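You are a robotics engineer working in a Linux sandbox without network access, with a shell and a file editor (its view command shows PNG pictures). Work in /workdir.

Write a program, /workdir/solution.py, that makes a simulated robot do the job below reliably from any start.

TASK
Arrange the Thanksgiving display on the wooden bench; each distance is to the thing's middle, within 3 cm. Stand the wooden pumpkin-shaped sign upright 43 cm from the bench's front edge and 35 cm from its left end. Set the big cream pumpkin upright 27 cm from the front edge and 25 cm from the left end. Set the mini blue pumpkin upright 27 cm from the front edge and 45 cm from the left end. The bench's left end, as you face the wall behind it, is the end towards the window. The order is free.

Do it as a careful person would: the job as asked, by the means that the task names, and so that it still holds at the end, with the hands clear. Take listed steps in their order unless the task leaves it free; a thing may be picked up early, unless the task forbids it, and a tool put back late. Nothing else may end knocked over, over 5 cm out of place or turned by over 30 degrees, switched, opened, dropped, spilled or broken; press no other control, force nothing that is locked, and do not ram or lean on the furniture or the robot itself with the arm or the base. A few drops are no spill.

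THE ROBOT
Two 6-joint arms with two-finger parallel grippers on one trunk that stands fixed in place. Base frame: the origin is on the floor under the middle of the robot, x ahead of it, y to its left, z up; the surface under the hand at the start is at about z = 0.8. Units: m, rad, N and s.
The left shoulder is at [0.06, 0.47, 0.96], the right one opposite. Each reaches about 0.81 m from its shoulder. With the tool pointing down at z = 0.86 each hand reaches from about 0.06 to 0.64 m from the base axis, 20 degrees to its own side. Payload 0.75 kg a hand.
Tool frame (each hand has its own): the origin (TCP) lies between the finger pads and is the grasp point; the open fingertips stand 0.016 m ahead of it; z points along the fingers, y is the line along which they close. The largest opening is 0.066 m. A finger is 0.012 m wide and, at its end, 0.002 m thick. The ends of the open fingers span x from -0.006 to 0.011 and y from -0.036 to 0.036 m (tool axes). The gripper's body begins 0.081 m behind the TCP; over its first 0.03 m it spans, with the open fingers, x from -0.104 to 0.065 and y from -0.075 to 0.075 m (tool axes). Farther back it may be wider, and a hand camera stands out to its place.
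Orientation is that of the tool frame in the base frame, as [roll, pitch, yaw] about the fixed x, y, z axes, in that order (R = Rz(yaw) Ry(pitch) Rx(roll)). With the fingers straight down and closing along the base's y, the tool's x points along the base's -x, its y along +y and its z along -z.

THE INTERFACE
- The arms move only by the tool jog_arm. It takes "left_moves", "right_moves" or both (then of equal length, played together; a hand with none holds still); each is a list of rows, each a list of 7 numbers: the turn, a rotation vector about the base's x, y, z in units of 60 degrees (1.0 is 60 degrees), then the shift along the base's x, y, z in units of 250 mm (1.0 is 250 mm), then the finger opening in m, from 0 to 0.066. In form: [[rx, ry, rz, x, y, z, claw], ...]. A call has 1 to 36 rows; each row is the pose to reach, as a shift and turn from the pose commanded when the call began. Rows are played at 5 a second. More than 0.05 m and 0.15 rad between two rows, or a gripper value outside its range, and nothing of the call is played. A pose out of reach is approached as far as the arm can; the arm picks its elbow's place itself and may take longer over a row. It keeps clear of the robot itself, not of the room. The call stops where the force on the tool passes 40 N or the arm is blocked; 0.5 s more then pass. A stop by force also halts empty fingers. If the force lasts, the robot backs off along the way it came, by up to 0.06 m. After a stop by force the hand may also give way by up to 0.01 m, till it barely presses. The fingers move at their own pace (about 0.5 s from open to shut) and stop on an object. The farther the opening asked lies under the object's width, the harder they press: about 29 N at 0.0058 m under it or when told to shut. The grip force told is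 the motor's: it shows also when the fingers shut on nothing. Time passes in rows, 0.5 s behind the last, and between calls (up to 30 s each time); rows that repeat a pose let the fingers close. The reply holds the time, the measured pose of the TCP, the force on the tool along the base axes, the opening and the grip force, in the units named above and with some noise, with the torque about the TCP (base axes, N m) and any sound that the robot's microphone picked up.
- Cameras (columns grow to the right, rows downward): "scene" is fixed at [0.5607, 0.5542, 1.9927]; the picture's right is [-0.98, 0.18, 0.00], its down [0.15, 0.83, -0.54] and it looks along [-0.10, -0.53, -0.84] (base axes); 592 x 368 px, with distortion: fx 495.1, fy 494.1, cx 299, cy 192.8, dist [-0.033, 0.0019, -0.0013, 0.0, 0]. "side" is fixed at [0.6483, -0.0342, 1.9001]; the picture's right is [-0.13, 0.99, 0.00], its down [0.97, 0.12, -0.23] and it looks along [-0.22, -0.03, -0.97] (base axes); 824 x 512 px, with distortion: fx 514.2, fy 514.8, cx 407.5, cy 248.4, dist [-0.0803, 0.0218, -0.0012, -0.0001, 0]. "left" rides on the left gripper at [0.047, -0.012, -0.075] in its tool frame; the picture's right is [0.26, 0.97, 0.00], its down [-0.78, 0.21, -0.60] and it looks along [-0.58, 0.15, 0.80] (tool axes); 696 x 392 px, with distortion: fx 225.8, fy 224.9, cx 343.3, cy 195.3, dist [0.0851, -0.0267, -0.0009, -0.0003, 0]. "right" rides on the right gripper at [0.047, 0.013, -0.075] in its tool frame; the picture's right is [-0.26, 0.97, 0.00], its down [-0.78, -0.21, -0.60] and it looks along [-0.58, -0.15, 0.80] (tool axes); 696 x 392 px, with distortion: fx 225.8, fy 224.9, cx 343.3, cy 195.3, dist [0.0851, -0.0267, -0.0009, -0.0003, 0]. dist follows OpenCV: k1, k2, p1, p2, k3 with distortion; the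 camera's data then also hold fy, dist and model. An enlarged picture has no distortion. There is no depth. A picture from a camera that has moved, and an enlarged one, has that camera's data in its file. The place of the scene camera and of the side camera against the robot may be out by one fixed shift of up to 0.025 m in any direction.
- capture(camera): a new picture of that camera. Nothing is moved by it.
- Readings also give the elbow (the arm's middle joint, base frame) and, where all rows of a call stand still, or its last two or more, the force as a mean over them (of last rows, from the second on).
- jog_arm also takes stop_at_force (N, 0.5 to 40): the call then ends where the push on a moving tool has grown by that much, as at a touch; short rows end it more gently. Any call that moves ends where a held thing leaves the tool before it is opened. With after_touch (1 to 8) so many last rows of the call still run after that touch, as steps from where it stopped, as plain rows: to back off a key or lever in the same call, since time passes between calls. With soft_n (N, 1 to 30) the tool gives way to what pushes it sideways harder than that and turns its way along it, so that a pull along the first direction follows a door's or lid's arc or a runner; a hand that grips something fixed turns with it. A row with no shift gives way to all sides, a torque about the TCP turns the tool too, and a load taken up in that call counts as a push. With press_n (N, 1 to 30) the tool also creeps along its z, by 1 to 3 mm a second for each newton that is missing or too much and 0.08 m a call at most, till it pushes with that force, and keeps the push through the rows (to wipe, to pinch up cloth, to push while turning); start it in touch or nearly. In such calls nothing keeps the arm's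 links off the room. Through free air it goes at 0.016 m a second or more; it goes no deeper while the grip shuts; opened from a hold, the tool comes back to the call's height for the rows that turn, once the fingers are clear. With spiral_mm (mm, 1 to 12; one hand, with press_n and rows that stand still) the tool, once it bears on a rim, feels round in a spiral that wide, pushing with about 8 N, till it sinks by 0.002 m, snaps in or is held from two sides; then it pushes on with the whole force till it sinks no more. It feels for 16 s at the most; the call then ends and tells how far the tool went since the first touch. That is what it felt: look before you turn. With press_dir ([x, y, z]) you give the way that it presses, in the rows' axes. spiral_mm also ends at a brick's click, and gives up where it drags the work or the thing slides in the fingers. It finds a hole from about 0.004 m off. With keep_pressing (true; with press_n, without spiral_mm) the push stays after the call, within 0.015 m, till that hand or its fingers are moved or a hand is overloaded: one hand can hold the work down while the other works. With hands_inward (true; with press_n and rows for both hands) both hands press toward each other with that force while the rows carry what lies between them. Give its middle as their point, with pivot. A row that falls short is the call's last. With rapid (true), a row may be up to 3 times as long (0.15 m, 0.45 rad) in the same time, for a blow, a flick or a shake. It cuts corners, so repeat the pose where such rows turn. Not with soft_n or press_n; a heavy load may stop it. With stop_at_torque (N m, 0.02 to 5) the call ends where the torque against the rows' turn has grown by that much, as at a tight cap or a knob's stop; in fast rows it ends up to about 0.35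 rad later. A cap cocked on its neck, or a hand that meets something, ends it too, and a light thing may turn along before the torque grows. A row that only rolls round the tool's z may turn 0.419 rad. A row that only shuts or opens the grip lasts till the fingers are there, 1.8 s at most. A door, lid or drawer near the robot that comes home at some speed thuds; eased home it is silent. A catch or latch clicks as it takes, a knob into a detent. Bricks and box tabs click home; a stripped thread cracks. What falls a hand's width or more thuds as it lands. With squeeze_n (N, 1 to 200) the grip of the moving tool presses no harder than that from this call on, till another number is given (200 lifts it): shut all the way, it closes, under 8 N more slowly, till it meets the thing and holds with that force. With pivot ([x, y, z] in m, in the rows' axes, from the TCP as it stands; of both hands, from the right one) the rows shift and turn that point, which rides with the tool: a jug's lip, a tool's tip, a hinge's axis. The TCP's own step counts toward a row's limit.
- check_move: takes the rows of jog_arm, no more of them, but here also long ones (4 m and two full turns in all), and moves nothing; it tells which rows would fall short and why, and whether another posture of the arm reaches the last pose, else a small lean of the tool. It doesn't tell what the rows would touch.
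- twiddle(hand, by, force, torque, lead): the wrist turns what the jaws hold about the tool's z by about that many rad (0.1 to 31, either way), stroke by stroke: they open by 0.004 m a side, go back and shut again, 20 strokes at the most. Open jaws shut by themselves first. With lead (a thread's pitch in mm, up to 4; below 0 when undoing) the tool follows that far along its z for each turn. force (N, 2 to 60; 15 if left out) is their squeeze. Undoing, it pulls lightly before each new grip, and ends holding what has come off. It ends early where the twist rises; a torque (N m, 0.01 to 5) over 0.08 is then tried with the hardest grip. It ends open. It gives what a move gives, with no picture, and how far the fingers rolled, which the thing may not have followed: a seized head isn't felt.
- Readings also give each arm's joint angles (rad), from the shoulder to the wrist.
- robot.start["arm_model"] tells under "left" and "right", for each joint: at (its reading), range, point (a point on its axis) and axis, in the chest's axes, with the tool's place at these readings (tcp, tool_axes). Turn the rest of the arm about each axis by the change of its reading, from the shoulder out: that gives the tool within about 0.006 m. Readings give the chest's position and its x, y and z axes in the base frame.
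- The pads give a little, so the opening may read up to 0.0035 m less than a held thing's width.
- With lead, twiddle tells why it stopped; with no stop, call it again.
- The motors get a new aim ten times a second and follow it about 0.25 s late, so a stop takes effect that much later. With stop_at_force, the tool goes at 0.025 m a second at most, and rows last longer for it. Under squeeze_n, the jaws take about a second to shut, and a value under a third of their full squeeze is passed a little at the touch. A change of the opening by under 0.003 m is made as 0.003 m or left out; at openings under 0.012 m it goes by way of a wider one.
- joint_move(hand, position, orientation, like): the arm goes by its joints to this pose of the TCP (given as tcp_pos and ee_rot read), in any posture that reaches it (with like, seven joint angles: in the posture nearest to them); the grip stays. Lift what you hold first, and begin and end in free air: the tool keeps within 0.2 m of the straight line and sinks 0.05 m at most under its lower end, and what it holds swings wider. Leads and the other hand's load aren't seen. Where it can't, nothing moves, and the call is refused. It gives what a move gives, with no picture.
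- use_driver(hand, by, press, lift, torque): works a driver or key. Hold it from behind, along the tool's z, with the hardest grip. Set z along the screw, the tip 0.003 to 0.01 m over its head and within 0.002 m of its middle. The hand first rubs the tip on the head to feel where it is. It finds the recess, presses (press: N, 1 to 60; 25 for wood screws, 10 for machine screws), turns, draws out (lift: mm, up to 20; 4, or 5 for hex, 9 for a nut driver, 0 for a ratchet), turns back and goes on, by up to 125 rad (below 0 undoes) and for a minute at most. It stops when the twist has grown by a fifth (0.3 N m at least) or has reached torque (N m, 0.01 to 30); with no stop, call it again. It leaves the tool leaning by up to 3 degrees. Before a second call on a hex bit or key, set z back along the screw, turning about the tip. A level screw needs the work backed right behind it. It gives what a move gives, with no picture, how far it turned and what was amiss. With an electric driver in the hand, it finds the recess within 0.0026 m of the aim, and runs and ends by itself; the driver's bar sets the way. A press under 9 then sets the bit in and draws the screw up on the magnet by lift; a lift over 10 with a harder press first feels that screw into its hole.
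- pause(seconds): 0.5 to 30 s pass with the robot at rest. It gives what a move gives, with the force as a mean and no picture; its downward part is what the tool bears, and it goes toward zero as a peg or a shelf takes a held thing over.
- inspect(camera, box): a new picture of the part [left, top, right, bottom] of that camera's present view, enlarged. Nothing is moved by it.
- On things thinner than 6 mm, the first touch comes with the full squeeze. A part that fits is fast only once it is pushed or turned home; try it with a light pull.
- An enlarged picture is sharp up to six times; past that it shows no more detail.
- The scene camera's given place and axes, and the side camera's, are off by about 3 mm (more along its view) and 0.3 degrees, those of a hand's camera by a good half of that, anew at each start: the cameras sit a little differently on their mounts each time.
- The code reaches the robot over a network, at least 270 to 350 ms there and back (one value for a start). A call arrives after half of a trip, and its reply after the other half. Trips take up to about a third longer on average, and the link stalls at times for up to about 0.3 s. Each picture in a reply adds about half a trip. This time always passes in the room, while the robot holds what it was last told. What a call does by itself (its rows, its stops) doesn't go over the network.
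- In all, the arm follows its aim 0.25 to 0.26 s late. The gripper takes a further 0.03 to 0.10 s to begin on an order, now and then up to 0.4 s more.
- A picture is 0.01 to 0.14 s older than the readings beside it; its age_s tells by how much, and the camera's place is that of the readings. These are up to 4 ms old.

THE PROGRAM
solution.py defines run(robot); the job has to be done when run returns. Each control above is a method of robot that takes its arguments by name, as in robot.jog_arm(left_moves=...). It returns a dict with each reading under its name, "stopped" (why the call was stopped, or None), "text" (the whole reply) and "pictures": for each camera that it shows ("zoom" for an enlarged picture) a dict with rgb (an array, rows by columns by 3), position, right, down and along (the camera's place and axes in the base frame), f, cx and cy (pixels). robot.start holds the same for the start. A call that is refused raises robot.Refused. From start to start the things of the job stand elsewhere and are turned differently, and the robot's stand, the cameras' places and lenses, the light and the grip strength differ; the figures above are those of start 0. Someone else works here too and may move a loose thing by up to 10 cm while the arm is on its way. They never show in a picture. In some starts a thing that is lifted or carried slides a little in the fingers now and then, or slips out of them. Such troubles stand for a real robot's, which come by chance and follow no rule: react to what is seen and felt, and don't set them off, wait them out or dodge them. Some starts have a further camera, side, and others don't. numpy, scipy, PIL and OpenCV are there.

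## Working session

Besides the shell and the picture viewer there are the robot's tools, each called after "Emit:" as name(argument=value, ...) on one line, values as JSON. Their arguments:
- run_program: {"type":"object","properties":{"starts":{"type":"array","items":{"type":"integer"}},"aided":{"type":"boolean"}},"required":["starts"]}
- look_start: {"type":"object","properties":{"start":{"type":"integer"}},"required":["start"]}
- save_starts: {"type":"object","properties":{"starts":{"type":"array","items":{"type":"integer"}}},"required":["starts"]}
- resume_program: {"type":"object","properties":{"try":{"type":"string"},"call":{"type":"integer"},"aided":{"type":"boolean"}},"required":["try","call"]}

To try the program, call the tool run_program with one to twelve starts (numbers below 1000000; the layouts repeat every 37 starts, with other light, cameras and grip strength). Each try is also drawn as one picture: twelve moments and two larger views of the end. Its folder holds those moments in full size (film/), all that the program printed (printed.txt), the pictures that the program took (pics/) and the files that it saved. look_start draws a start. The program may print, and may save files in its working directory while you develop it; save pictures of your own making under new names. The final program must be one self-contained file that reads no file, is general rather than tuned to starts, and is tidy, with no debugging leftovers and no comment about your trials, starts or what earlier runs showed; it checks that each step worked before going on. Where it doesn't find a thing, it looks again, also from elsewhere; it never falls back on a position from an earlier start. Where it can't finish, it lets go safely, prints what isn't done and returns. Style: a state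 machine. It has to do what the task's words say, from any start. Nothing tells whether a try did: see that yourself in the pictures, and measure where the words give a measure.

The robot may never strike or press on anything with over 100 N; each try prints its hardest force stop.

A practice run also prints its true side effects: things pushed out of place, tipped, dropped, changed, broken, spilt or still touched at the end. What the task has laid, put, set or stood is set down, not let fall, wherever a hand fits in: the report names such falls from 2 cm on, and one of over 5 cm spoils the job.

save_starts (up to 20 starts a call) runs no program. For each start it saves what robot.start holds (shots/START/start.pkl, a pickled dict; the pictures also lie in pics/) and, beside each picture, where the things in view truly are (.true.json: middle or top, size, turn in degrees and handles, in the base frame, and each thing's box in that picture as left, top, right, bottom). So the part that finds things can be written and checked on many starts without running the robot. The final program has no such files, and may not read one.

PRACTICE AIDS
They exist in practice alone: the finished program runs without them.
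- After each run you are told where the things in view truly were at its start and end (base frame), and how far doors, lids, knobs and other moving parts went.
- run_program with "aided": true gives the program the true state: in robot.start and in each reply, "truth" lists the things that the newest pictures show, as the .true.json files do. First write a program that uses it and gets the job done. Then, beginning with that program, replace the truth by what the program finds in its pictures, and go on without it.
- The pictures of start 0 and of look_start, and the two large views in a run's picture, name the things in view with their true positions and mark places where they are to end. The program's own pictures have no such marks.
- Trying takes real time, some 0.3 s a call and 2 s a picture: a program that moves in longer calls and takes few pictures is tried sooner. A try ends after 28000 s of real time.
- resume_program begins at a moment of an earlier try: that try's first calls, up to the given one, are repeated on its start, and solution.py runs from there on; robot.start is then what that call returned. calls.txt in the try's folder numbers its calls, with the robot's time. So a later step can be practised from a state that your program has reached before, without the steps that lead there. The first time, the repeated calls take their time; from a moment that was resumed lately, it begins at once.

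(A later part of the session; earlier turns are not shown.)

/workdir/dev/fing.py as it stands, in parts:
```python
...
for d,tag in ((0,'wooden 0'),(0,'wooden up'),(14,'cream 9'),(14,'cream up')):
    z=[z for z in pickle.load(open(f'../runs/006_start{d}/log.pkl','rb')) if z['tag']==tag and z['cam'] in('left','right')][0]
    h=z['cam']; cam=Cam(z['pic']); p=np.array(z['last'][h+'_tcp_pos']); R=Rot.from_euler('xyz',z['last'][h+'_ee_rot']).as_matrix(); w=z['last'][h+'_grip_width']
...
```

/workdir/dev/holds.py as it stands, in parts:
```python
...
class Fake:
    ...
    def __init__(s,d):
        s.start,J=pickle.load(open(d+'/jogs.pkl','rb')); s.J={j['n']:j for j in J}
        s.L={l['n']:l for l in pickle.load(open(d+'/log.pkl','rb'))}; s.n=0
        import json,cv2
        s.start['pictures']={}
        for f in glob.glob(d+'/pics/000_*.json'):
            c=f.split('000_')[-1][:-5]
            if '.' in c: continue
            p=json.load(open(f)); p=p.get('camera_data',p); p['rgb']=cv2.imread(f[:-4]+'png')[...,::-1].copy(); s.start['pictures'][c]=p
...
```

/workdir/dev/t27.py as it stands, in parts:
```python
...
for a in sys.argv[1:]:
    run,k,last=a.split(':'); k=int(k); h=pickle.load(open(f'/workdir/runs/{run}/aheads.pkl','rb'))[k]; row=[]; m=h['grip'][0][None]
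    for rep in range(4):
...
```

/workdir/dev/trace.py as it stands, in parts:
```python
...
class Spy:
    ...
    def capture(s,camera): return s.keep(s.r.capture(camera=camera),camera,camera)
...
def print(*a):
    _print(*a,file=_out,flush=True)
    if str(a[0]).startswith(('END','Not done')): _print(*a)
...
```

View /workdir/pics/u1.png

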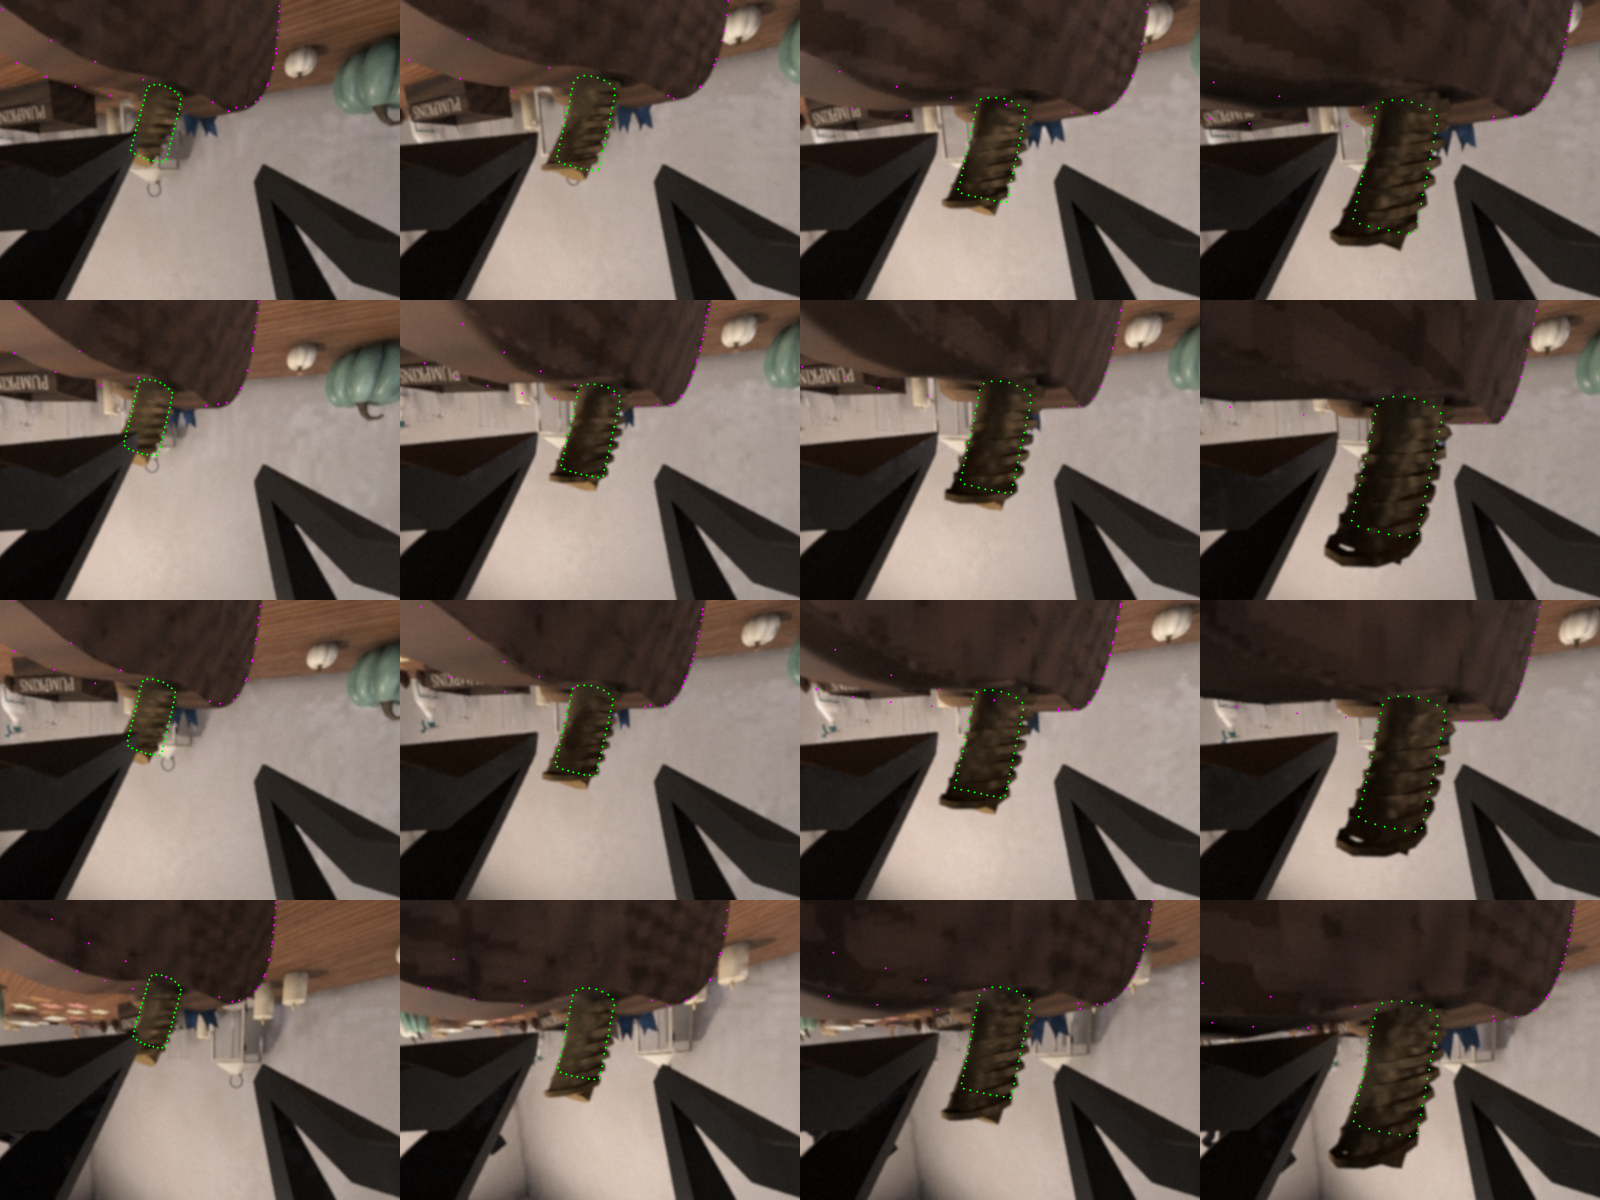

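```bash
cd /workdir/dev; cat holds.py | head -60; ls ../runs/*/aheads.pkl | wc -l; ls -d ../runs/*/log.pkl | sed 's/..\/runs\///; s/\/log.pkl//' | tr '\n' ' '; echo; ls ../runs/*/aheads.pkl | sed 's/..\/runs\///; s/\/aheads.pkl//' | tr '\n' ' '; cat t27.py | head -50
```

```text
# replays aided runs with their own code, and saves the state at the start of every hold:  holds.py PREFIX...
import sys,glob,pickle,os,io,contextlib,numpy as np
class Out(Exception): pass
class Fake:
    class Refused(Exception): pass
    def __init__(s,d):
        s.start,J=pickle.load(open(d+'/jogs.pkl','rb')); s.J={j['n']:j for j in J}
        s.L={l['n']:l for l in pickle.load(open(d+'/log.pkl','rb'))}; s.n=0
        import json,cv2
        s.start['pictures']={}
        for f in glob.glob(d+'/pics/000_*.json'):
            c=f.split('000_')[-1][:-5]
            if '.' in c: continue
            p=json.load(open(f)); p=p.get('camera_data',p); p['rgb']=cv2.imread(f[:-4]+'png')[...,::-1].copy(); s.start['pictures'][c]=p
    def jog_arm(s,**k):
        s.n+=1
        if s.n not in s.J: raise Out
        return s.J[s.n]['r']
    def capture(s,camera):
        s.n+=1
        if s.n not in s.L or s.L[s.n]['cam']!=camera: raise Out
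        return {'pictures':{camera:s.L[s.n]['pic']}}
    def inspect(s,camera,box):
        s.n+=1
        if s.n not in s.L: raise Out
        return {'pictures':{'zoom':s.L[s.n]['pic']}}
P=lambda p:(p.place.copy(),p.axes.copy())
for d in sorted(sum([glob.glob(f'/workdir/runs/{p}*') for p in sys.argv[1:]],[])):
    if os.path.exists(d+'/holds.pkl'): continue
    src=open(d+'/solution.py').read(); no_side='NO_SIDE=True' in src
    import types; M=types.ModuleType('m'); sys.modules['m']=M; exec(src.split('# ---- development tracing')[0],M.__dict__)
    R=Fake(d)
    if no_side: R.start['pictures'].pop('side')
    holds=[]; old=M.Guide.look_at_load
    def new(g):
        if not hasattr(g,'rec'):
            g.rec=dict(name=g.thing.name,side=g.arm.side,shift=g.shift.copy(),twist=g.twist.copy(),grip=P(g.grip),wood=dict(g.eyes.wood),pose=P(g.thing.pose),
               mounts={c:(P(m.prior),m.error.copy()) for c,m in g.eyes.mounts.items()},things={t.name:P(t.pose) for t in g.eyes.things if t.pose},looks=[],bench=P(g.eyes.bench)); holds.append(g.rec)
        n=R.n; r=old(g); g.rec['looks'].append(dict(entries=[R.L[i] for i in range(n+1,R.n+1)],load=P(g.load),ok=r)); return r
    M.Guide.look_at_load=new
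    try: M.run(R); end='full'
    except Out: end='diverged'
    import cv2
    for h in holds:
        for l in h['looks']:
            for e in l['entries']: e['pic']={**e['pic'],'rgb':cv2.imencode('.png',e['pic']['rgb'])[1]}
    pickle.dump(holds,open(d+'/holds.pkl','wb')); print(d,end,R.n,[(h['name'][0],len(h['looks'])) for h in holds],flush=True)
37
011_start1 011_start2 011_start3 011_start4 014_start1 014_start3 014_start4 014_start5 014_start6 014_start7 014_start8 014_start9 016_start0 016_start15 016_start19 016_start2 016_start28 016_start35 017_start0 017_start15 017_start2 017_start35 017_start5 017_start7 020_start0 020_start18 020_start2 020_start25 020_start35 020_start9 022_start3001 022_start3004 022_start3007 022_start3010 022_start3013 022_start3016 022_start3019 022_start3022 023_start3004 023_start3007 023_start3010 023_start3013 023_start3016 023_start3019 024_start3100 024_start3101 024_start3102 024_start3103 024_start3104 024_start3105 024_start3106 024_start3107 024_start3108 024_start3109 024_start3110 024_start3111 028_start3112 028_start3113 028_start3114 028_start3115 028_start3116 028_start3117 028_start3118 028_start3119 028_start3120 028_start3121 028_start3122 028_start3123 029_start3125 029_start3126 029_start3127 029_start3128 029_start3129 029_start3130 029_start3131 029_start3132 029_start3133 029_start3134 029_start3135 032_start4010 032_start4013 032_start4015 032_start4031 045_start8012 045_start8027 
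022_start3001 022_start3004 022_start3007 022_start3010 022_start3013 022_start3016 022_start3019 022_start3022 023_start3004 023_start3007 023_start3010 023_start3013 023_start3016 023_start3019 024_start3101 024_start3102 024_start3103 024_start3104 024_start3105 024_start3106 024_start3107 024_start3108 024_start3109 024_start3110 024_start3111 028_start3112 028_start3113 028_start3114 028_start3115 028_start3116 028_start3117 028_start3118 028_start3119 028_start3120 028_start3121 028_start3122 028_start3123 from t22 import *
# draws the last look of four perturbed starts: t27.py RUN:k:look ...
rows=[]
for a in sys.argv[1:]:
    run,k,last=a.split(':'); k=int(k); h=pickle.load(open(f'/workdir/runs/{run}/aheads.pkl','rb'))[k]; row=[]; m=h['grip'][0][None]
    for rep in range(4):
        rng=np.random.default_rng(int(run.split('start')[1][:4])*200+k*10+rep); link,g=setup(h)
        g.shift=rng.normal(size=3)*.006*(rep>0); g.twist=turned(rng.normal(size=3)*.026*(rep>0))
        for l in h['looks'][:int(last)+1]:
            e=l['entry']; link.reading=e['last']; link.pics={e['cam']:e['pic']}; F.clear(); ok=g.look_ahead()
        vs,o,err,s=min(F,key=lambda f:np.linalg.norm(f[0][0].mount.pivot+f[2][:3]-g.tool.place)); vs[0].mount.error[:]=err
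        im=draw(vs[0],o,size=696,gain=1.6)[:300,150:550].copy()
        cv2.putText(im,f"{s:.2f} {g.tool.inner(g.thing.pose.outer(m))[0]*1e3} {np.degrees(Rotation.from_matrix(g.twist).as_rotvec())}",(3,290),0,.45,(0,0,255),1,cv2.LINE_AA); row.append(im)
    rows.append(np.hstack(row))
cv2.imwrite('/workdir/pics/z.png',np.vstack(rows))
```

```bash
cd /workdir; grep -n -A14 "PLAN wooden" runs/045_start8012/log.txt | cut -c1-230 | head -70
```

```text
48:PLAN wooden sign right final=False pitch 38 az 8>23 rel 7 D 0.487 to [ 0.45 -0.05] yaw 16
49-74 137s approach R [ 0.3   -0.562  1.1  ] w55.7 F2 Fz2   
50-75 143s approach R [ 0.503 -0.185  1.096] w55.7 F3 Fz-2   
51-78 147s approach R [ 0.502 -0.188  1.076] w55.7 F8 Fz0   
52-     ahead True 0.41 E [3 0 3] [ 1.7 -0.2 -1.3] est-true [ 6 -2  0] yaw 1 z -0/0 tilt 0/1 off [ 3.   3.8 87.6]
53-82 151s align R [ 0.529 -0.181  1.054] w55.7 F2 Fz-0   
54-     ahead True 0.48 E [3 0 2] [ 2.1 -0.1 -2. ] est-true [ 6 -2  0] yaw 1 z -0/0 tilt 0/1 off [ 1.6  0.6 51.5]
55-84 154s align R [ 0.55  -0.179  1.038] w55.7 F1 Fz-0   
56-     ahead True 0.51 E [ 5 -1  1] [ 2.5  0.2 -2.6] est-true [ 6 -2  0] yaw 1 z -0/0 tilt 0/1 off [ 2.7  1.5 23.7]
57-86 157s align R [ 0.566 -0.176  1.021] w55.7 F1 Fz0   
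58-     ahead True 0.46 E [ 7 -2  0] [ 2.8  0.3 -2.7] est-true [ 6 -2  0] yaw 2 z 0/0 tilt 0/1 off [-1.2  1.4 -2.1]
59-88 160s take R [ 0.566 -0.175  1.022] w21.8 F3 Fz0   
60-89 163s lift R [ 0.565 -0.177  1.033] w21.8 F7 Fz-3    [wooden [ 0.575 -0.191  0.933] y-1 t2]
61-     load 0.42 0.50 E [ 9 -3  0] [ 4.5 -0.6 -4.5] est-true [ 6 -1  0] yaw -0 z 12/11 tilt 2/2 grip [ -6   2 221] slid 4 
62-93 167s carry R [ 0.555 -0.162  1.031] w21.8 F16 Fz-2    [wooden [ 0.566 -0.178  0.932] y5 t0]
--
95:PLAN wooden sign left final=True pitch 26 az -37>-37 rel -54 D 0.564 to [0.633 0.025] yaw 17
96-152 241s approach L [0.3   0.56  1.103] w55.7 F1 Fz-1   
97-153 246s approach L [0.485 0.355 1.099] w55.7 F15 Fz-6   
98-154 250s approach L [ 0.368 -0.022  1.097] w55.7 F12 Fz-6   
99-157 254s approach L [ 0.37  -0.023  1.064] w55.7 F9 Fz-3   
100-     ahead True 0.34 E [ 21  16 -10] [0.  3.4 4.2] est-true [ 8 -2  0] yaw 0 z -0/0 tilt 0/1 off [ -8.6 -19.4  75.7]
101-161 258s align L [ 0.381 -0.049  1.052] w55.7 F3 Fz-2   
102-     ahead True 0.33 E [25 16 -8] [-0.5  3.6  4.7] est-true [ 8 -2  0] yaw 0 z -0/0 tilt 0/1 off [ 1.4 -3.4 47.1]
103-163 261s align L [ 0.398 -0.061  1.04 ] w55.7 F4 Fz-2   
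104-     ahead True 0.43 E [27 15 -9] [-0.6  3.6  5.3] est-true [ 8 -2  0] yaw 0 z -0/0 tilt 0/1 off [-1.2 -0.7 21.8]
105-165 264s align L [ 0.413 -0.075  1.032] w55.7 F4 Fz-0   
106-     ahead True 0.48 E [ 28  18 -10] [-1.2  3.5  5. ] est-true [ 8 -2  0] yaw 0 z -0/0 tilt 0/1 off [-1.2 -1.  -0.1]
107-167 268s take L [ 0.413 -0.074  1.032] w23.7 F3 Fz0    [wooden [ 0.446 -0.063  0.923] y13 t1]
108-168 271s lift L [ 0.415 -0.072  1.042] w21.8 F9 Fz-7    [wooden [ 0.441 -0.066  0.932] y11 t5]
109-     load 0.47 0.50 E [ 30  20 -10] [-1.   5.9  2.5] est-true [ 7 -3 -3] yaw 0 z 9/11 tilt 5/5 grip [ -7   3 223] slid 3 
```

```bash
cd /workdir/dev; cat t22.py; cat t21.py | head -40; (time python3 aheads.py 029 032 045) 2>&1 | tail -25
```

```text
from lib import *
import lib
# replays approaches through Guide.look_ahead and draws them: t22.py RUN index...
class L2:
    def picture(s,cam): p=s.pics[cam]; return {**p,'rgb':cv2.imdecode(p['rgb'],1)}
F=[]; _f=lib.fit
def fit2(views,*a,**k):
    r=_f(views,*a,**k); F.append((views,r,views[0].mount.error.copy(),support(r))); return r
lib.fit=fit2
_V=View.__init__
def vi(s,p,m): _V(s,p,m); s.rgb=p['rgb']
View.__init__=vi
def setup(h):
    link=L2(); link.reading=h['looks'][0]['entry']['last']; arms={s:Arm(link,s) for s in('left','right')}
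    eyes=Eyes.__new__(Eyes); eyes.link=link; eyes.arms=list(arms.values()); eyes.wood=dict(h['wood']); eyes.mounts={}
    eyes.things=[Thing(n,SHAPES[n],Pose(*p)) for n,p in h['things'].items()]; th=[t for t in eyes.things if t.name==h['name']][0]
    return link,Guide(eyes,arms[h['side']],th,Pose(*h['grip']))
def replay(h):
    link,g=setup(h)
    for l in h['looks']:
        e=l['entry']; link.reading=e['last']; link.pics={e['cam']:e['pic']}; F.clear()
        ok=g.look_ahead(); yield g,ok,l
if __name__=='__main__':
    H=pickle.load(open(f'/workdir/runs/{sys.argv[1]}/aheads.pkl','rb')); rows=[]
    for k in sys.argv[2:]:
        row=[]
        for i,(g,ok,l) in enumerate(replay(H[int(k)])):
            print(k,i,ok,np.round(g.shift*1e3),[f'{f[3]:.2f}' for f in F])
            vs,o,err,s=min(F,key=lambda f:np.linalg.norm(f[0][0].mount.pivot+f[2][:3]-g.tool.place)); vs[0].mount.error[:]=err
            if i in(0,3): row.append(draw(vs[0],o,size=696,gain=2,text=f'{k} {i} {s:.2f}'))
        rows.append(np.hstack(row))
    cv2.imwrite('/workdir/pics/z.png',np.vstack(rows))
from lib import *
import glob
# support and colouring of true sightings in single fixed views at inspect: t21.py PREFIX
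st={}
for run in sorted(glob.glob(f'/workdir/runs/{sys.argv[1]}*')):
    L=pickle.load(open(f'{run}/log.pkl','rb')); W={}; c={}
    for e in L:
        if e['cam'] not in W: W[e['cam']]=mkview(e['pic'],e['cam'],e['last']).wood
        if e['zoom'] or e['tag']!='inspect' : continue
        c[e['cam']]=c.get(e['cam'],0)+1
        if c[e['cam']]>5: continue
        v=mkview(e['pic'],e['cam'],e['last'],W[e['cam']])
        for k in KEY:
            if e['truth'][k]['tilt']>3: continue
            P=truth_pose(e['truth'][k]); th=Thing(NAME[k],SHAPES[NAME[k]],P)
            bl=[(SHAPES[NAME[o]].distance,truth_pose(e['truth'][o])) for o in KEY if o!=k]
            o=fit([v],th.shape,Unknown.standing(P,.1,30*th.shape.shows_heading),bl,reaches=(.02,.012,.006,.003))
            if o: st.setdefault((k,e['cam']),[]).append((support(o),colouring([v],th.shape,o[0].body.pose)))
    del L
for k in sorted(st):
    a=np.array(st[k]); print(k,len(a),'sup',np.round(np.percentile(a[:,0],[0,2,5,25,50]),2),'col',np.round(np.percentile(a[:,1],[0,2,5,25,50]),2))
Still running in the background as job /tmp/bash_jobs.1000/256a5394e45d (pid 17271).
```

```bash
ls /workdir/runs/*/aheads.pkl | wc -l; ps aux | grep python | head; free -m
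```

```text
53
agent    17301  0.0  0.0   4320  2664 ?        S    14:59   0:00 grep python
               total        used        free      shared  buff/cache   available
Mem:            3984        1038        2032          13        1208        2945
Swap:              0           0           0
```

```bash
cd /workdir; awk '/PLAN wooden/{p=1} /PLAN (cream|mini)/{p=0} p' runs/045_start8027/log.txt | cut -c1-200 | sed 's/the force on the tool passed/FORCE/' | head -150
```

```text
PLAN wooden sign right final=False pitch 26 az 31>6 rel 31 D 0.561 to [0.45 0.  ] yaw -25
212 415s approach R [ 0.299 -0.558  1.1  ] w56.2 F2 Fz1   
213 423s approach R [ 0.583 -0.105  1.099] w56.2 F4 Fz-1   
216 426s approach R [ 0.584 -0.106  1.062] w56.2 F4 Fz1   
     ahead True 0.32 E [  9 -10   1] [ 2.1  1.5 -1.5] est-true [6 1 0] yaw 0 z -0/0 tilt 0/1 off [-0.6 14.4 86.9]
220 430s align R [ 0.607 -0.081  1.042] w56.2 F4 Fz-1   
     ahead True 0.43 E [  9 -11   1] [ 2.2  2.4 -3. ] est-true [6 1 0] yaw 1 z -0/0 tilt 0/1 off [-1.3  0.9 49.5]
222 433s align R [ 0.627 -0.07   1.033] w56.2 F1 Fz-1   
     ahead True 0.46 E [ 11 -10   1] [ 2.1  4.2 -4.3] est-true [6 1 0] yaw 1 z -0/0 tilt 0/1 off [ 1.6 -0.1 23. ]
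224 437s align R [ 0.645 -0.062  1.023] w56.2 F7 Fz-1   
     ahead True 0.51 E [ 14 -13   0] [ 2.   5.3 -6.2] est-true [7 1 0] yaw 2 z -0/0 tilt 0/1 off [-1.1  4.2 -0.8]
226 440s take R [ 0.642 -0.057  1.019] w56.2 F12 Fz0   
227 442s take R [ 0.643 -0.059  1.022] w56.2 F6 Fz-2   
228 445s take R [ 0.644 -0.061  1.022] w22.0 F8 Fz-0    [wooden [ 0.66  -0.086  0.922] y2 t1]
229 448s lift R [ 0.644 -0.061  1.027] w22.0 F25 Fz-5    [wooden [ 0.657 -0.083  0.926] y2 t3]
     load 0.48 0.65 E [ 12 -12   0] [ 4.   5.  -5.5] est-true [6 0 0] yaw 0 z 4/4 tilt 3/3 grip [ -9   1 223] slid 2 
233 452s carry R [ 0.637 -0.053  1.037] w21.6 F20 Fz-7    [wooden [ 0.651 -0.079  0.935] y-1 t1]
     load 0.43 0.66 E [ 12 -12   0] [ 3.9  4.6 -5.3] est-true [6 1 0] yaw 1 z 13/13 tilt 1/1 grip [-10   1 223] slid 2 
237 455s carry R [ 0.629 -0.048  1.025] w21.6 F11 Fz-1 stopped in row 4 (right hand): FORCE its limit at 40 N (the reading   [wooden [ 0.642 -0.075  0.923] y-1 t1]
     load 0.45 0.56 E [ 11 -13  -1] [ 4.3  4.1 -5. ] est-true [6 1 0] yaw 1 z 1/1 tilt 1/1 grip [ -9   0 223] slid 2 
241 459s carry R [ 0.634 -0.051  1.043] w21.6 F15 Fz-8    [wooden [ 0.646 -0.076  0.94 ] y-3 t1]
     load 0.45 0.65 E [ 12 -11  -1] [ 4.2  3.8 -5.1] est-true [5 1 0] yaw 1 z 19/19 tilt 1/1 grip [ -9   0 223] slid 2 
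245 462s carry R [ 0.628 -0.05   1.03 ] w21.6 F27 Fz-7 stopped in row 4 (right hand): FORCE its limit at 40 N (the reading   [wooden [ 0.64  -0.076  0.927] y-3 t2]
     load 0.52 0.63 E [ 12 -14  -1] [ 4.4  4.4 -7.2] est-true [6 1 0] yaw 1 z 5/5 tilt 2/2 grip [-10   0 224] slid 3 
249 466s carry R [ 0.626 -0.045  1.038] w21.6 F15 Fz-11    [wooden [ 0.641 -0.074  0.935] y-3 t1]
     load 0.47 0.58 E [ 12 -12  -1] [ 4.9  4.1 -5.4] est-true [6 0 0] yaw 0 z 14/14 tilt 1/1 grip [ -9   0 224] slid 2 
253 469s carry R [ 0.621 -0.044  1.028] w21.6 F25 Fz-6 stopped in row 4 (right hand): FORCE its limit at 40 N (the reading   [wooden [ 0.634 -0.072  0.925] y-4 t1]
     load 0.45 0.59 E [ 10 -12  -2] [ 4.9  4.2 -5. ] est-true [5 1 1] yaw 1 z 5/4 tilt 1/1 grip [ -8   1 222] slid 1 
257 473s carry R [ 0.626 -0.044  1.048] w21.6 F21 Fz-6    [wooden [ 0.639 -0.07   0.945] y-4 t1]
     load 0.44 0.57 E [ 11 -12  -2] [ 5.2  3.5 -5.8] est-true [ 6  0 -1] yaw 1 z 22/23 tilt 0/1 grip [ -9   0 224] slid 2 
261 476s carry R [ 0.623 -0.045  1.033] w21.6 F28 Fz-7 stopped in row 4 (right hand): FORCE its limit at 40 N (the reading   [wooden [ 0.634 -0.071  0.929] y-4 t2]
     load 0.49 0.63 E [ 11 -12  -3] [ 4.   4.  -7.3] est-true [ 5  1 -1] yaw 1 z 7/8 tilt 1/2 grip [ -7   1 222] slid 2 
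265 479s carry R [ 0.608 -0.033  1.036] w21.6 F12 Fz-4 stopped in row 7 (right hand): FORCE its limit at 40 N (the reading   [wooden [ 0.617 -0.062  0.932] y-6 t2]
     load 0.51 0.60 E [ 10 -13  -1] [ 3.7  4.1 -6.8] est-true [6 1 0] yaw 1 z 9/9 tilt 3/3 grip [-11   0 226] slid 5 
269 483s carry R [ 0.602 -0.031  1.027] w22.0 F19 Fz-4 stopped in row 5 (right hand): FORCE its limit at 40 N (the reading   [wooden [ 0.614 -0.061  0.923] y-5 t1]
     load 0.46 0.58 E [ 10 -12  -3] [ 5.4  4.  -5.8] est-true [6 1 0] yaw 1 z 1/1 tilt 2/1 grip [ -9   0 223] slid 1 
273 486s carry R [ 0.604 -0.034  1.027] w21.6 F2 Fz0 stopped in row 5 (right hand): FORCE its limit at 40 N (the reading  
     load 0.48 0.59 E [ 10 -12  -4] [ 5.2  3.9 -5.4] est-true [5 1 0] yaw 1 z 1/1 tilt 1/0 grip [ -7   1 223] slid 2 
277 490s carry R [ 0.603 -0.033  1.037] w21.6 F21 Fz-9    [wooden [ 0.614 -0.06   0.933] y-6 t1]
     load 0.46 0.60 E [ 11 -12  -4] [ 5.7  3.8 -5.9] est-true [ 5  1 -1] yaw 1 z 11/12 tilt 1/1 grip [ -8   0 223] slid 2 
281 493s carry R [ 0.598 -0.032  1.03 ] w21.6 F27 Fz-8 stopped in row 3 (right hand): FORCE its limit at 40 N (the reading   [wooden [ 0.606 -0.059  0.925] y-6 t2]
     load 0.46 0.59 E [ 12 -12  -5] [ 5.7  4.4 -5.8] est-true [ 6  0 -1] yaw 1 z 2/3 tilt 2/2 grip [ -8   1 222] slid 2 
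285 496s carry R [ 0.598 -0.031  1.031] w21.6 F7 Fz-2 stopped in row 6 (right hand): FORCE its limit at 40 N (the reading  
286    pic right  [wooden [ 0.608 -0.058  0.926] y-7 t1]
     load 0.47 0.60 E [ 12 -11  -5] [ 5.4  4.8 -5.9] est-true [ 5  1 -1] yaw 1 z 3/4 tilt 2/1 grip [ -8   1 223] slid 2 
289 500s carry R [ 0.595 -0.028  1.027] w21.6 F5 Fz-2 stopped in row 5 (right hand): FORCE its limit at 40 N (the reading   [wooden [ 0.606 -0.057  0.923] y-6 t1]
     load 0.44 0.57 E [ 12 -13  -5] [ 5.8  5.9 -5.3] est-true [ 6  1 -1] yaw 1 z 0/1 tilt 1/1 grip [ -8   0 222] slid 2 
293 504s carry R [ 0.595 -0.029  1.033] w21.6 F35 Fz-9    [wooden [ 0.606 -0.057  0.928] y-8 t1]
     load 0.47 0.59 E [ 12 -12  -4] [ 6.   4.4 -5.9] est-true [6 1 0] yaw 1 z 6/6 tilt 1/1 grip [ -9   0 223] slid 2 
297 506s carry R [ 0.594 -0.031  1.03 ] w21.6 F11 Fz-5 stopped in row 3 (right hand): FORCE its limit at 40 N (the reading   [wooden [ 0.604 -0.058  0.926] y-8 t1]
300    pic side  [wooden [ 0.603 -0.058  0.924] y-8 t1]
     load 0.45 0.58 E [ 13 -12  -5] [ 6.   4.1 -5.7] est-true [6 1 0] yaw 1 z 2/2 tilt 2/1 grip [ -7   1 224] slid 3 
301 510s carry R [ 0.586 -0.026  1.027] w21.6 F14 Fz-3 stopped in row 5 (right hand): FORCE its limit at 40 N (the reading   [wooden [ 0.597 -0.055  0.923] y-8 t1]
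     load 0.46 0.56 E [ 12 -13  -4] [ 6.6  4.2 -5.6] est-true [6 1 0] yaw 1 z 0/1 tilt 1/1 grip [ -8   0 223] slid 1 
305 514s carry R [ 0.587 -0.027  1.029] w21.6 F34 Fz-9   
     load 0.44 0.57 E [ 12 -12  -5] [ 6.3  4.5 -6.2] est-true [6 1 0] yaw 0 z 1/1 tilt 1/0 grip [ -8   0 223] slid 2 
309 517s carry R [ 0.586 -0.027  1.028] w21.6 F4 Fz2 stopped in row 3 (right hand): FORCE its limit at 40 N (the reading  
     load 0.46 0.57 E [ 11 -11  -4] [ 5.7  3.4 -5.9] est-true [ 6  1 -1] yaw 0 z 0/1 tilt 1/0 grip [ -8   0 223] slid 2 
313 521s carry R [ 0.586 -0.027  1.031] w21.6 F18 Fz-15    [wooden [ 0.597 -0.054  0.926] y-7 t0]
     load 0.48 0.59 E [ 10 -12  -3] [ 6.3  2.8 -6.2] est-true [ 6  1 -1] yaw 1 z 3/4 tilt 1/0 grip [ -9   0 224] slid 2 
317 524s carry R [ 0.586 -0.026  1.036] w21.6 F11 Fz-4 stopped in row 6 (right hand): FORCE its limit at 40 N (the reading   [wooden [ 0.596 -0.053  0.931] y-7 t0]
     load 0.44 0.58 E [  9 -12  -5] [ 7.1  3.5 -5.6] est-true [5 1 0] yaw 0 z 9/9 tilt 0/1 grip [ -9   0 222] slid 1 
321 528s carry R [ 0.57  -0.019  1.033] w21.6 F4 Fz-1 stopped in row 6 (right hand): FORCE its limit at 40 N (the reading   [wooden [ 0.579 -0.047  0.927] y-10 t1]
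     load 0.45 0.58 E [  9 -12  -6] [ 6.5  2.9 -5.6] est-true [5 1 0] yaw 1 z 4/4 tilt 1/1 grip [ -8   1 223] slid 2 
325 532s carry R [ 0.573 -0.018  1.042] w21.6 F31 Fz-4    [wooden [ 0.582 -0.045  0.937] y-9 t1]
     load 0.48 0.59 E [ 11 -11  -4] [ 6.1  1.4 -5.9] est-true [ 5  1 -1] yaw 1 z 14/15 tilt 0/1 grip [ -6   2 224] slid 5 
329 534s carry R [ 0.569 -0.02   1.033] w21.6 F15 Fz-5 stopped in row 3 (right hand): FORCE its limit at 40 N (the reading   [wooden [ 0.577 -0.048  0.927] y-10 t2]
     load 0.42 0.57 E [  9 -11  -4] [ 6.6  2.  -6.3] est-true [5 1 0] yaw 1 z 5/5 tilt 1/2 grip [ -8   1 224] slid 3 
333 538s carry R [ 0.568 -0.017  1.035] w21.6 F16 Fz-14    [wooden [ 0.577 -0.045  0.929] y-10 t1]
     load 0.45 0.59 E [ 10 -11  -4] [ 6.8  2.  -5.2] est-true [5 1 0] yaw 1 z 8/8 tilt 1/1 grip [ -7   1 223] slid 3 
337 541s carry R [ 0.563 -0.017  1.034] w21.6 F13 Fz-4 stopped in row 4 (right hand): FORCE its limit at 40 N (the reading   [wooden [ 0.57  -0.045  0.928] y-11 t2]
338    pic right  [wooden [ 0.571 -0.046  0.926] y-11 t2]
     load 0.45 0.59 E [  6 -12  -2] [ 6.   1.3 -5.3] est-true [5 1 0] yaw 1 z 4/4 tilt 2/2 grip [-13   0 227] slid 7 
341 545s carry R [ 0.56  -0.013  1.031] w21.6 F7 Fz-3 stopped in row 5 (right hand): FORCE its limit at 40 N (the reading   [wooden [ 0.568 -0.041  0.925] y-11 t1]
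     load 0.45 0.61 E [  6 -11  -6] [ 6.2  2.  -6.1] est-true [4 1 0] yaw 1 z 3/3 tilt 1/1 grip [ -8   1 222] slid 2 
345 548s carry R [ 0.566 -0.018  1.039] w21.6 F34 Fz-5    [wooden [ 0.572 -0.045  0.933] y-11 t2]
     load 0.43 0.61 E [  7 -11  -6] [ 6.4  1.3 -5.8] est-true [ 4  1 -1] yaw 1 z 10/11 tilt 1/2 grip [ -7   0 223] slid 2 
349 552s carry R [ 0.562 -0.016  1.037] w21.6 F10 Fz-4 stopped in row 3 (right hand): FORCE its limit at 40 N (the reading   [wooden [ 0.567 -0.043  0.931] y-11 t3]
     load 0.47 0.61 E [  5 -11  -3] [ 5.9  0.7 -4.6] est-true [ 5  1 -1] yaw 1 z 7/8 tilt 3/3 grip [-13   0 226] slid 6 
353 555s carry R [ 0.557 -0.013  1.029] w21.6 F15 Fz-4 stopped in row 5 (right hand): FORCE its limit at 40 N (the reading   [wooden [ 0.565 -0.042  0.923] y-11 t1]
     load 0.41 0.58 E [  6 -10  -5] [ 6.3  0.4 -5.4] est-true [5 1 0] yaw 1 z 1/1 tilt 2/1 grip [ -7   2 223] slid 3 
357 559s carry R [ 0.562 -0.017  1.041] w21.6 F19 Fz-6    [wooden [ 0.567 -0.041  0.934] y-12 t3]
     load 0.42 0.62 E [  7 -10  -5] [ 6.3  1.  -5.1] est-true [ 5  1 -1] yaw 1 z 12/13 tilt 1/3 grip [ -7   1 223] slid 3 
361 562s carry R [ 0.553 -0.014  1.035] w21.6 F10 Fz-4 stopped in row 4 (right hand): FORCE its limit at 40 N (the reading   [wooden [ 0.558 -0.04   0.929] y-13 t3]
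     load 0.44 0.62 E [  7 -10  -6] [ 6.2  0.7 -5.3] est-true [5 1 0] yaw 1 z 6/6 tilt 1/3 grip [ -8   1 224] slid 3 
365 566s carry R [ 0.549 -0.011  1.037] w21.6 F15 Fz-15    [wooden [ 0.555 -0.038  0.931] y-12 t2]
     load 0.46 0.61 E [  8 -10  -5] [ 6.5  0.9 -5.3] est-true [ 5  1 -1] yaw 0 z 9/10 tilt 1/2 grip [ -7   1 223] slid 3 
369 569s carry R [ 0.544 -0.011  1.033] w21.6 F24 Fz-8 stopped in row 4 (right hand): FORCE its limit at 40 N (the reading   [wooden [ 0.549 -0.038  0.927] y-13 t2]
     load 0.46 0.63 E [  5 -11  -3] [ 6.1  0.3 -4.8] est-true [5 0 0] yaw 0 z 4/4 tilt 2/2 grip [-13   0 226] slid 6 
373 572s carry R [ 0.539 -0.005  1.03 ] w21.6 F10 Fz-2 stopped in row 5 (right hand): FORCE its limit at 40 N (the reading   [wooden [ 0.545 -0.033  0.924] y-13 t1]
     load 0.47 0.61 E [  5 -11  -2] [ 5.6  0.1 -4.6] est-true [6 1 0] yaw 0 z 1/2 tilt 2/1 grip [-13  -1 227] slid 7 
377 576s carry R [ 0.537 -0.006  1.029] w21.6 F20 Fz-4 stopped in row 5 (right hand): FORCE its limit at 40 N (the reading  
     load 0.46 0.61 E [  5 -11  -3] [ 5.7 -0.3 -5. ] est-true [ 6  1 -1] yaw 1 z 0/1 tilt 1/0 grip [-12  -1 226] slid 6 
381 579s carry R [ 0.537 -0.008  1.032] w21.6 F29 Fz-9   
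     load 0.46 0.63 E [  4 -10  -2] [ 5.6 -1.2 -5.4] est-true [ 5  1 -1] yaw -0 z 2/3 tilt 1/1 grip [-13   0 227] slid 7 
385 583s carry R [ 0.536 -0.006  1.041] w21.6 F8 Fz-4 stopped in row 7 (right hand): FORCE its limit at 40 N (the reading   [wooden [ 0.544 -0.032  0.934] y-13 t0]
     load 0.48 0.62 E [  5 -10  -6] [ 6.4 -0.3 -5.5] est-true [4 1 0] yaw 1 z 11/11 tilt 1/0 grip [ -9   1 224] slid 3 
389 587s carry R [ 0.522 -0.002  1.043] w21.6 F12 Fz-10    [wooden [ 0.527 -0.028  0.936] y-15 t2]
     load 0.46 0.63 E [  3 -10  -3] [ 5.8 -0.7 -5. ] est-true [ 5  1 -1] yaw 0 z 13/14 tilt 1/2 grip [-14  -1 226] slid 7 
393 590s carry R [ 0.516 -0.002  1.036] w21.6 F28 Fz-10 stopped in row 4 (right hand): FORCE its limit at 40 N (the reading   [wooden [ 0.52  -0.03   0.929] y-16 t2]
     load 0.42 0.62 E [ 7 -9 -6] [ 6.2 -0.2 -5.1] est-true [4 1 0] yaw 1 z 5/6 tilt 1/2 grip [ -8   1 225] slid 4 
397 594s carry R [0.517 0.001 1.04 ] w21.6 F16 Fz-14    [wooden [ 0.522 -0.025  0.933] y-16 t1]
     load 0.45 0.63 E [  5 -11  -3] [ 5.9  0.1 -5.1] est-true [ 5  0 -1] yaw 1 z 11/12 tilt 2/1 grip [-13  -2 226] slid 7 
401 597s carry R [0.511 0.001 1.036] w21.6 F21 Fz-6 stopped in row 4 (right hand): FORCE its limit at 40 N (the reading   [wooden [ 0.516 -0.026  0.928] y-16 t2]
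     load 0.47 0.62 E [  3 -10  -3] [ 5.3 -0.7 -5. ] est-true [5 1 0] yaw 0 z 6/6 tilt 2/2 grip [-13  -1 227] slid 7 
405 600s carry R [0.509 0.003 1.036] w21.6 F3 Fz-2 stopped in row 5 (right hand): FORCE its limit at 40 N (the reading   [wooden [ 0.515 -0.023  0.928] y-17 t1]
407    pic scene  [wooden [ 0.514 -0.024  0.926] y-17 t1]
     load 0.47 0.62 E [  3 -10  -4] [ 5.7 -1.  -4.6] est-true [5 1 0] yaw 1 z 4/4 tilt 1/1 grip [-13  -1 228] slid 8 
409 604s carry R [0.508 0.002 1.031] w21.6 F8 Fz-2 stopped in row 5 (right hand): FORCE its limit at 40 N (the reading   [wooden [ 0.514 -0.026  0.924] y-16 t1]
     load 0.47 0.60 E [  3 -10  -4] [ 5.2 -1.3 -5. ] est-true [ 5  0 -1] yaw 0 z 1/2 tilt 1/1 grip [-12   0 227] slid 6 
413 608s carry R [0.508 0.002 1.035] w21.6 F28 Fz-8    [wooden [ 0.513 -0.024  0.927] y-17 t2]
     load 0.44 0.62 E [ 5 -9 -6] [ 5.8 -0.7 -4.8] est-true [ 4  1 -1] yaw 1 z 5/6 tilt 0/2 grip [ -8   1 224] slid 3 
417 611s carry R [ 0.513 -0.     1.042] w21.6 F37 Fz-5    [wooden [ 0.517 -0.026  0.935] y-17 t2]
     load 0.46 0.61 E [ 4 -9 -4] [ 5.1 -0.6 -5.4] est-true [ 5  1 -1] yaw 1 z 12/13 tilt 2/2 grip [-13   0 226] slid 6 
421 614s carry R [0.509 0.    1.04 ] w21.6 F6 Fz-3 stopped in row 3 (right hand): FORCE its limit at 40 N (the reading   [wooden [ 0.513 -0.026  0.932] y-17 t2]
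     load 0.45 0.62 E [ 6 -9 -7] [ 5.7 -0.3 -5.6] est-true [ 5  1 -1] yaw 1 z 9/10 tilt 1/2 grip [ -8   1 224] slid 3 
425 618s carry R [0.492 0.004 1.039] w21.6 F15 Fz-13    [wooden [ 0.495 -0.023  0.931] y-19 t2]
     load 0.44 0.63 E [ 7 -9 -7] [ 5.8 -0.3 -5.8] est-true [ 5  1 -1] yaw 0 z 8/10 tilt 1/2 grip [ -8   1 224] slid 3 
429 622s carry R [0.469 0.012 1.047] w21.6 F28 Fz-5    [wooden [ 0.475 -0.014  0.939] y-21 t1]
     load 0.44 0.59 E [  5 -10  -4] [ 5.   0.2 -4.8] est-true [ 5  1 -1] yaw 0 z 16/17 tilt 1/1 grip [-13  -1 227] slid 7 
     find 0.60 E [ 4 -9 -5] [ 5.   0.2 -5.4] est-true [5 1 0] yaw 0 z 18/17 tilt 0/1 lean [-0.2  0.2] grip [-13   0 225]
436 629s set_down R [0.468 0.011 1.039] w21.6 F14 Fz-12    [wooden [ 0.473 -0.016  0.93 ] y-21 t1]
437 631s set_down R [0.469 0.011 1.042] w21.6 F16 Fz-12    [wooden [ 0.476 -0.014  0.933] y-21 t2]
     load 0.48 0.60 E [  6 -10  -6] [ 4.7  0.2 -7.7] est-true [ 4  1 -1] yaw 1 z 12/12 tilt 1/2 grip [ -9   1 224] slid 3 
441 635s set_down R [0.468 0.011 1.044] w21.6 F13 Fz-10    [wooden [ 0.474 -0.014  0.935] y-21 t1]
     load 0.46 0.59 E [  5 -10  -5] [ 5.1  0.5 -6. ] est-true [ 5  1 -1] yaw 0 z 12/13 tilt 1/1 grip [-13  -1 226] slid 2 
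445 639s set_down R [0.47  0.013 1.038] w21.6 F13 Fz-4    [wooden [ 0.476 -0.014  0.929] y-21 t1]
     load 0.46 0.61 E [ 5 -9 -5] [ 4.8  0.2 -5.8] est-true [5 1 0] yaw 0 z 7/7 tilt 1/1 grip [-14   0 227] slid 2 
449 642s set_down R [0.469 0.012 1.033] w21.6 F8 Fz-8    [wooden [ 0.475 -0.015  0.924] y-21 t1]
     load 0.45 0.61 E [ 6 -9 -7] [ 5.4 -0.5 -7.6] est-true [5 1 0] yaw 0 z 2/2 tilt 0/1 grip [-10   0 225] slid 2 
453 646s set_down R [0.469 0.011 1.034] w21.6 F15 Fz-12   
454 649s release R [0.47  0.012 1.041] w55.8 F6 Fz-6    [wooden [ 0.471 -0.017  0.922] y-22 t1]
455 653s withdraw R [0.388 0.005 1.1  ] w55.8 F6 Fz-4   
456 655s rise R [0.387 0.002 1.102] w55.8 F15 Fz4   
457 659s park R [ 0.459 -0.418  1.105] w55.8 F15 Fz4   
458 664s park R [ 0.299 -0.561  1.103] w55.8 F1 Fz1   
     look False c  [7 1 0] yaw 4 | w  [5 1 0] yaw 0 | m  [6 1 0] yaw -7
     study wooden sign 0.47 est-true [5 2 0] yaw 0 z -0/0 tilt 0/1
PLAN wooden sign left final=True pitch 26 az -76>-41 rel -54 D 0.556 to [0.632 0.034] yaw 13
463 673s approach L [0.3   0.559 1.103] w55.8 F3 Fz-2   
464 680s approach L [0.441 0.075 1.099] w55.8 F13 Fz3   
467 683s approach L [0.439 0.076 1.061] w55.8 F2 Fz-1   
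     ahead True 0.30 E [ 0 -1 -4] [-0.1 -2.9  2.2] est-true [6 1 0] yaw 0 z -0/0 tilt 0/1 off [-4.4  2.6 88.7]
471 687s align L [0.457 0.043 1.049] w55.8 F4 Fz0   
     ahead True 0.41 E [ 0 -2 -3] [-0.5 -3.6  2.1] est-true [6 1 0] yaw 0 z -0/0 tilt 0/1 off [ 1.2  0.  48.9]
473 690s align L [0.466 0.023 1.038] w55.8 F7 Fz-1   
     ahead True 0.47 E [ 1 -4 -2] [-0.7 -3.7  2.4] est-true [5 1 0] yaw -0 z -0/0 tilt 0/1 off [ 2.3 -1.9 23.4]
475 693s align L [0.47  0.005 1.024] w55.8 F4 Fz-2   
     ahead True 0.55 E [ 0 -5 -1] [-1.  -3.6  2.6] est-true [5 1 0] yaw -0 z -0/0 tilt 0/1 off [0.6 2.2 1. ]
477 697s take L [0.472 0.006 1.024] w23.0 F4 Fz1   
```

```bash
cd /workdir/dev; python3 seq.py 044_start8027; sed -n 470,520p ../runs/044_start8027/calls.txt | cut -c1-220; ls ../runs/044_start8027; cat /tmp/bash_jobs.1000/256a5394e45d/stdout
```

```text
1 0.3 LRjjjLjLjLjLjLjsdsdzzjjsdjsdLjLjLjLjjLsdjLsdjLsdjLsdjjjjLsdjjjjjsdzzjjsdjsdRjRjRjRjjRsdjRsdjRsdjRsdj
101 171.1 RsdjRsdjRsdjRsdjRsdjRsdjRsdjRsdjRsdjRsdjRsdjRsdjRsdjRsdjRsdjRsdjRsdjRsdjRsdjRsdjRsdjRsdjRsdjRsdjRsdj
201 256.7 RsdjRsdjRsdjRsdjRsdjRsdRsdjjRsdjjjjjsdzzjjjsdjsdLjLjLjLjjLsdjLsdjLsdjLsdjLsdjLsdjjjjLsdjjjjjjsdzzjjj
301 405.8 sdjsdLjLjLjLjjjLsdjLsdjLsdjLsdjLsdjLsdjLsdjLsdjLsdjLsdjLsdjLsdjLsdjLsdjLsdjLsdjLsdjLsdjLsdjLsdjLsdLs
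401 500.6 djLsdjjjjjLsdjjjjjjsdzzjjjsdjsdLjLjLjLjjjjjLsdjLsdjLsdjLsdjLsdjLsdjjLsdjLsdjLsdjLsdjLsdjLsdjLsdjLsdj
501 640.8 jjjjjjsdjjLjLjLjLjLjjjRjRjRjRjRj
470 609.4 s capture
471 609.9 s capture
472 612.4 s jog_arm
473 612.7 s capture
474 613.2 s capture
475 613.7 s capture
476 616.2 s jog_arm
477 616.5 s capture
478 617.0 s capture
479 617.5 s capture
480 620.0 s jog_arm
481 620.3 s capture
482 620.9 s capture
483 621.4 s capture
484 623.9 s jog_arm
485 624.2 s capture
486 624.7 s capture
487 625.2 s capture
488 627.7 s jog_arm
489 628.0 s capture
490 628.5 s capture
491 629.0 s capture
492 631.5 s jog_arm
493 631.8 s capture
494 632.3 s capture
495 632.9 s capture
496 635.3 s jog_arm
497 635.6 s capture
498 636.2 s capture
499 636.7 s capture
500 639.3 s jog_arm
501 640.8 s jog_arm
502 644.4 s jog_arm
503 648.4 s jog_arm
504 650.5 s jog_arm
505 655.0 s jog_arm
506 659.2 s jog_arm
507 659.5 s capture
508 660.0 s capture
509 663.3 s jog_arm
510 668.8 s jog_arm
511 669.1 s capture
512 674.3 s jog_arm
513 674.6 s capture
514 680.1 s jog_arm
515 680.4 s capture
516 683.8 s jog_arm
517 684.1 s capture
518 687.9 s jog_arm
519 688.3 s capture
520 693.6 s jog_arm
calls.txt
film
film.png
pics
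printed.txt
solution.py
from lib import *
import lib
# replays approaches through Guide.look_ahead and draws them: t22.py RUN index...
class L2:
    def picture(s,cam): p=s.pics[cam]; return {**p,'rgb':cv2.imdecode(p['rgb'],1)}
F=[]; _f=lib.fit
def fit2(views,*a,**k):
    r=_f(views,*a,**k); F.append((views,r,views[0].mount.error.copy(),support(r))); return r
lib.fit=fit2
_V=View.__init__
def vi(s,p,m): _V(s,p,m); s.rgb=p['rgb']
View.__init__=vi
def setup(h):
    link=L2(); link.reading=h['looks'][0]['entry']['last']; arms={s:Arm(link,s) for s in('left','right')}
    eyes=Eyes.__new__(Eyes); eyes.link=link; eyes.arms=list(arms.values()); eyes.wood=dict(h['wood']); eyes.mounts={}
    eyes.things=[Thing(n,SHAPES[n],Pose(*p)) for n,p in h['things'].items()]; th=[t for t in eyes.things if t.name==h['name']][0]
    return link,Guide(eyes,arms[h['side']],th,Pose(*h['grip']))
def replay(h):
    link,g=setup(h)
    for l in h['looks']:
        e=l['entry']; link.reading=e['last']; link.pics={e['cam']:e['pic']}; F.clear()
        ok=g.look_ahead(); yield g,ok,l
if __name__=='__main__':
    H=pickle.load(open(f'/workdir/runs/{sys.argv[1]}/aheads.pkl','rb')); rows=[]
    for k in sys.argv[2:]:
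        row=[]
        for i,(g,ok,l) in enumerate(replay(H[int(k)])):
            print(k,i,ok,np.round(g.shift*1e3),[f'{f[3]:.2f}' for f in F])
            vs,o,err,s=min(F,key=lambda f:np.linalg.norm(f[0][0].mount.pivot+f[2][:3]-g.tool.place)); vs[0].mount.error[:]=err
            if i in(0,3): row.append(draw(vs[0],o,size=696,gain=2,text=f'{k} {i} {s:.2f}'))
        rows.append(np.hstack(row))
    cv2.imwrite('/workdir/pics/z.png',np.vstack(rows))
from lib import *
import glob
# support and colouring of true sightings in single fixed views at inspect: t21.py PREFIX
st={}
for run in sorted(glob.glob(f'/workdir/runs/{sys.argv[1]}*')):
    L=pickle.load(open(f'{run}/log.pkl','rb')); W={}; c={}
    for e in L:
        if e['cam'] not in W: W[e['cam']]=mkview(e['pic'],e['cam'],e['last']).wood
        if e['zoom'] or e['tag']!='inspect' : continue
        c[e['cam']]=c.get(e['cam'],0)+1
        if c[e['cam']]>5: continue
        v=mkview(e['pic'],e['cam'],e['last'],W[e['cam']])
        for k in KEY:
            if e['truth'][k]['tilt']>3: continue
            P=truth_pose(e['truth'][k]); th=Thing(NAME[k],SHAPES[NAME[k]],P)
            bl=[(SHAPES[NAME[o]].distance,truth_pose(e['truth'][o])) for o in KEY if o!=k]
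            o=fit([v],th.shape,Unknown.standing(P,.1,30*th.shape.shows_heading),bl,reaches=(.02,.012,.006,.003))
            if o: st.setdefault((k,e['cam']),[]).append((support(o),colouring([v],th.shape,o[0].body.pose)))
    del L
for k in sorted(st):
    a=np.array(st[k]); print(k,len(a),'sup',np.round(np.percentile(a[:,0],[0,2,5,25,50]),2),'col',np.round(np.percentile(a[:,1],[0,2,5,25,50]),2))
```

```bash
cd /workdir; cat > dev/probe2.py <<'EOF'
import numpy as np
def show(r):
    for t in r.get('truth') or []:
        if t['name'].startswith('wooden p') or t['name'].startswith('wooden'):
            if t['centre'][0]<.8: print(t['name'],t['centre'],'yaw',t['yaw'],'tilt',t['tilt'])
def run(robot):
    r=robot.start
    print({k:v for k,v in r.items() if k.startswith('left') or k=='stopped'})
    show(r)
    r=robot.capture(camera='side'); show(r)
    r=robot.capture(camera='scene'); r=robot.capture(camera='left')
EOF
cp dev/probe2.py solution.py; cd dev; python3 seq.py 044_start8027 L 425 500 1 "(150,0,550,330)"
```

```text
(no output)
```

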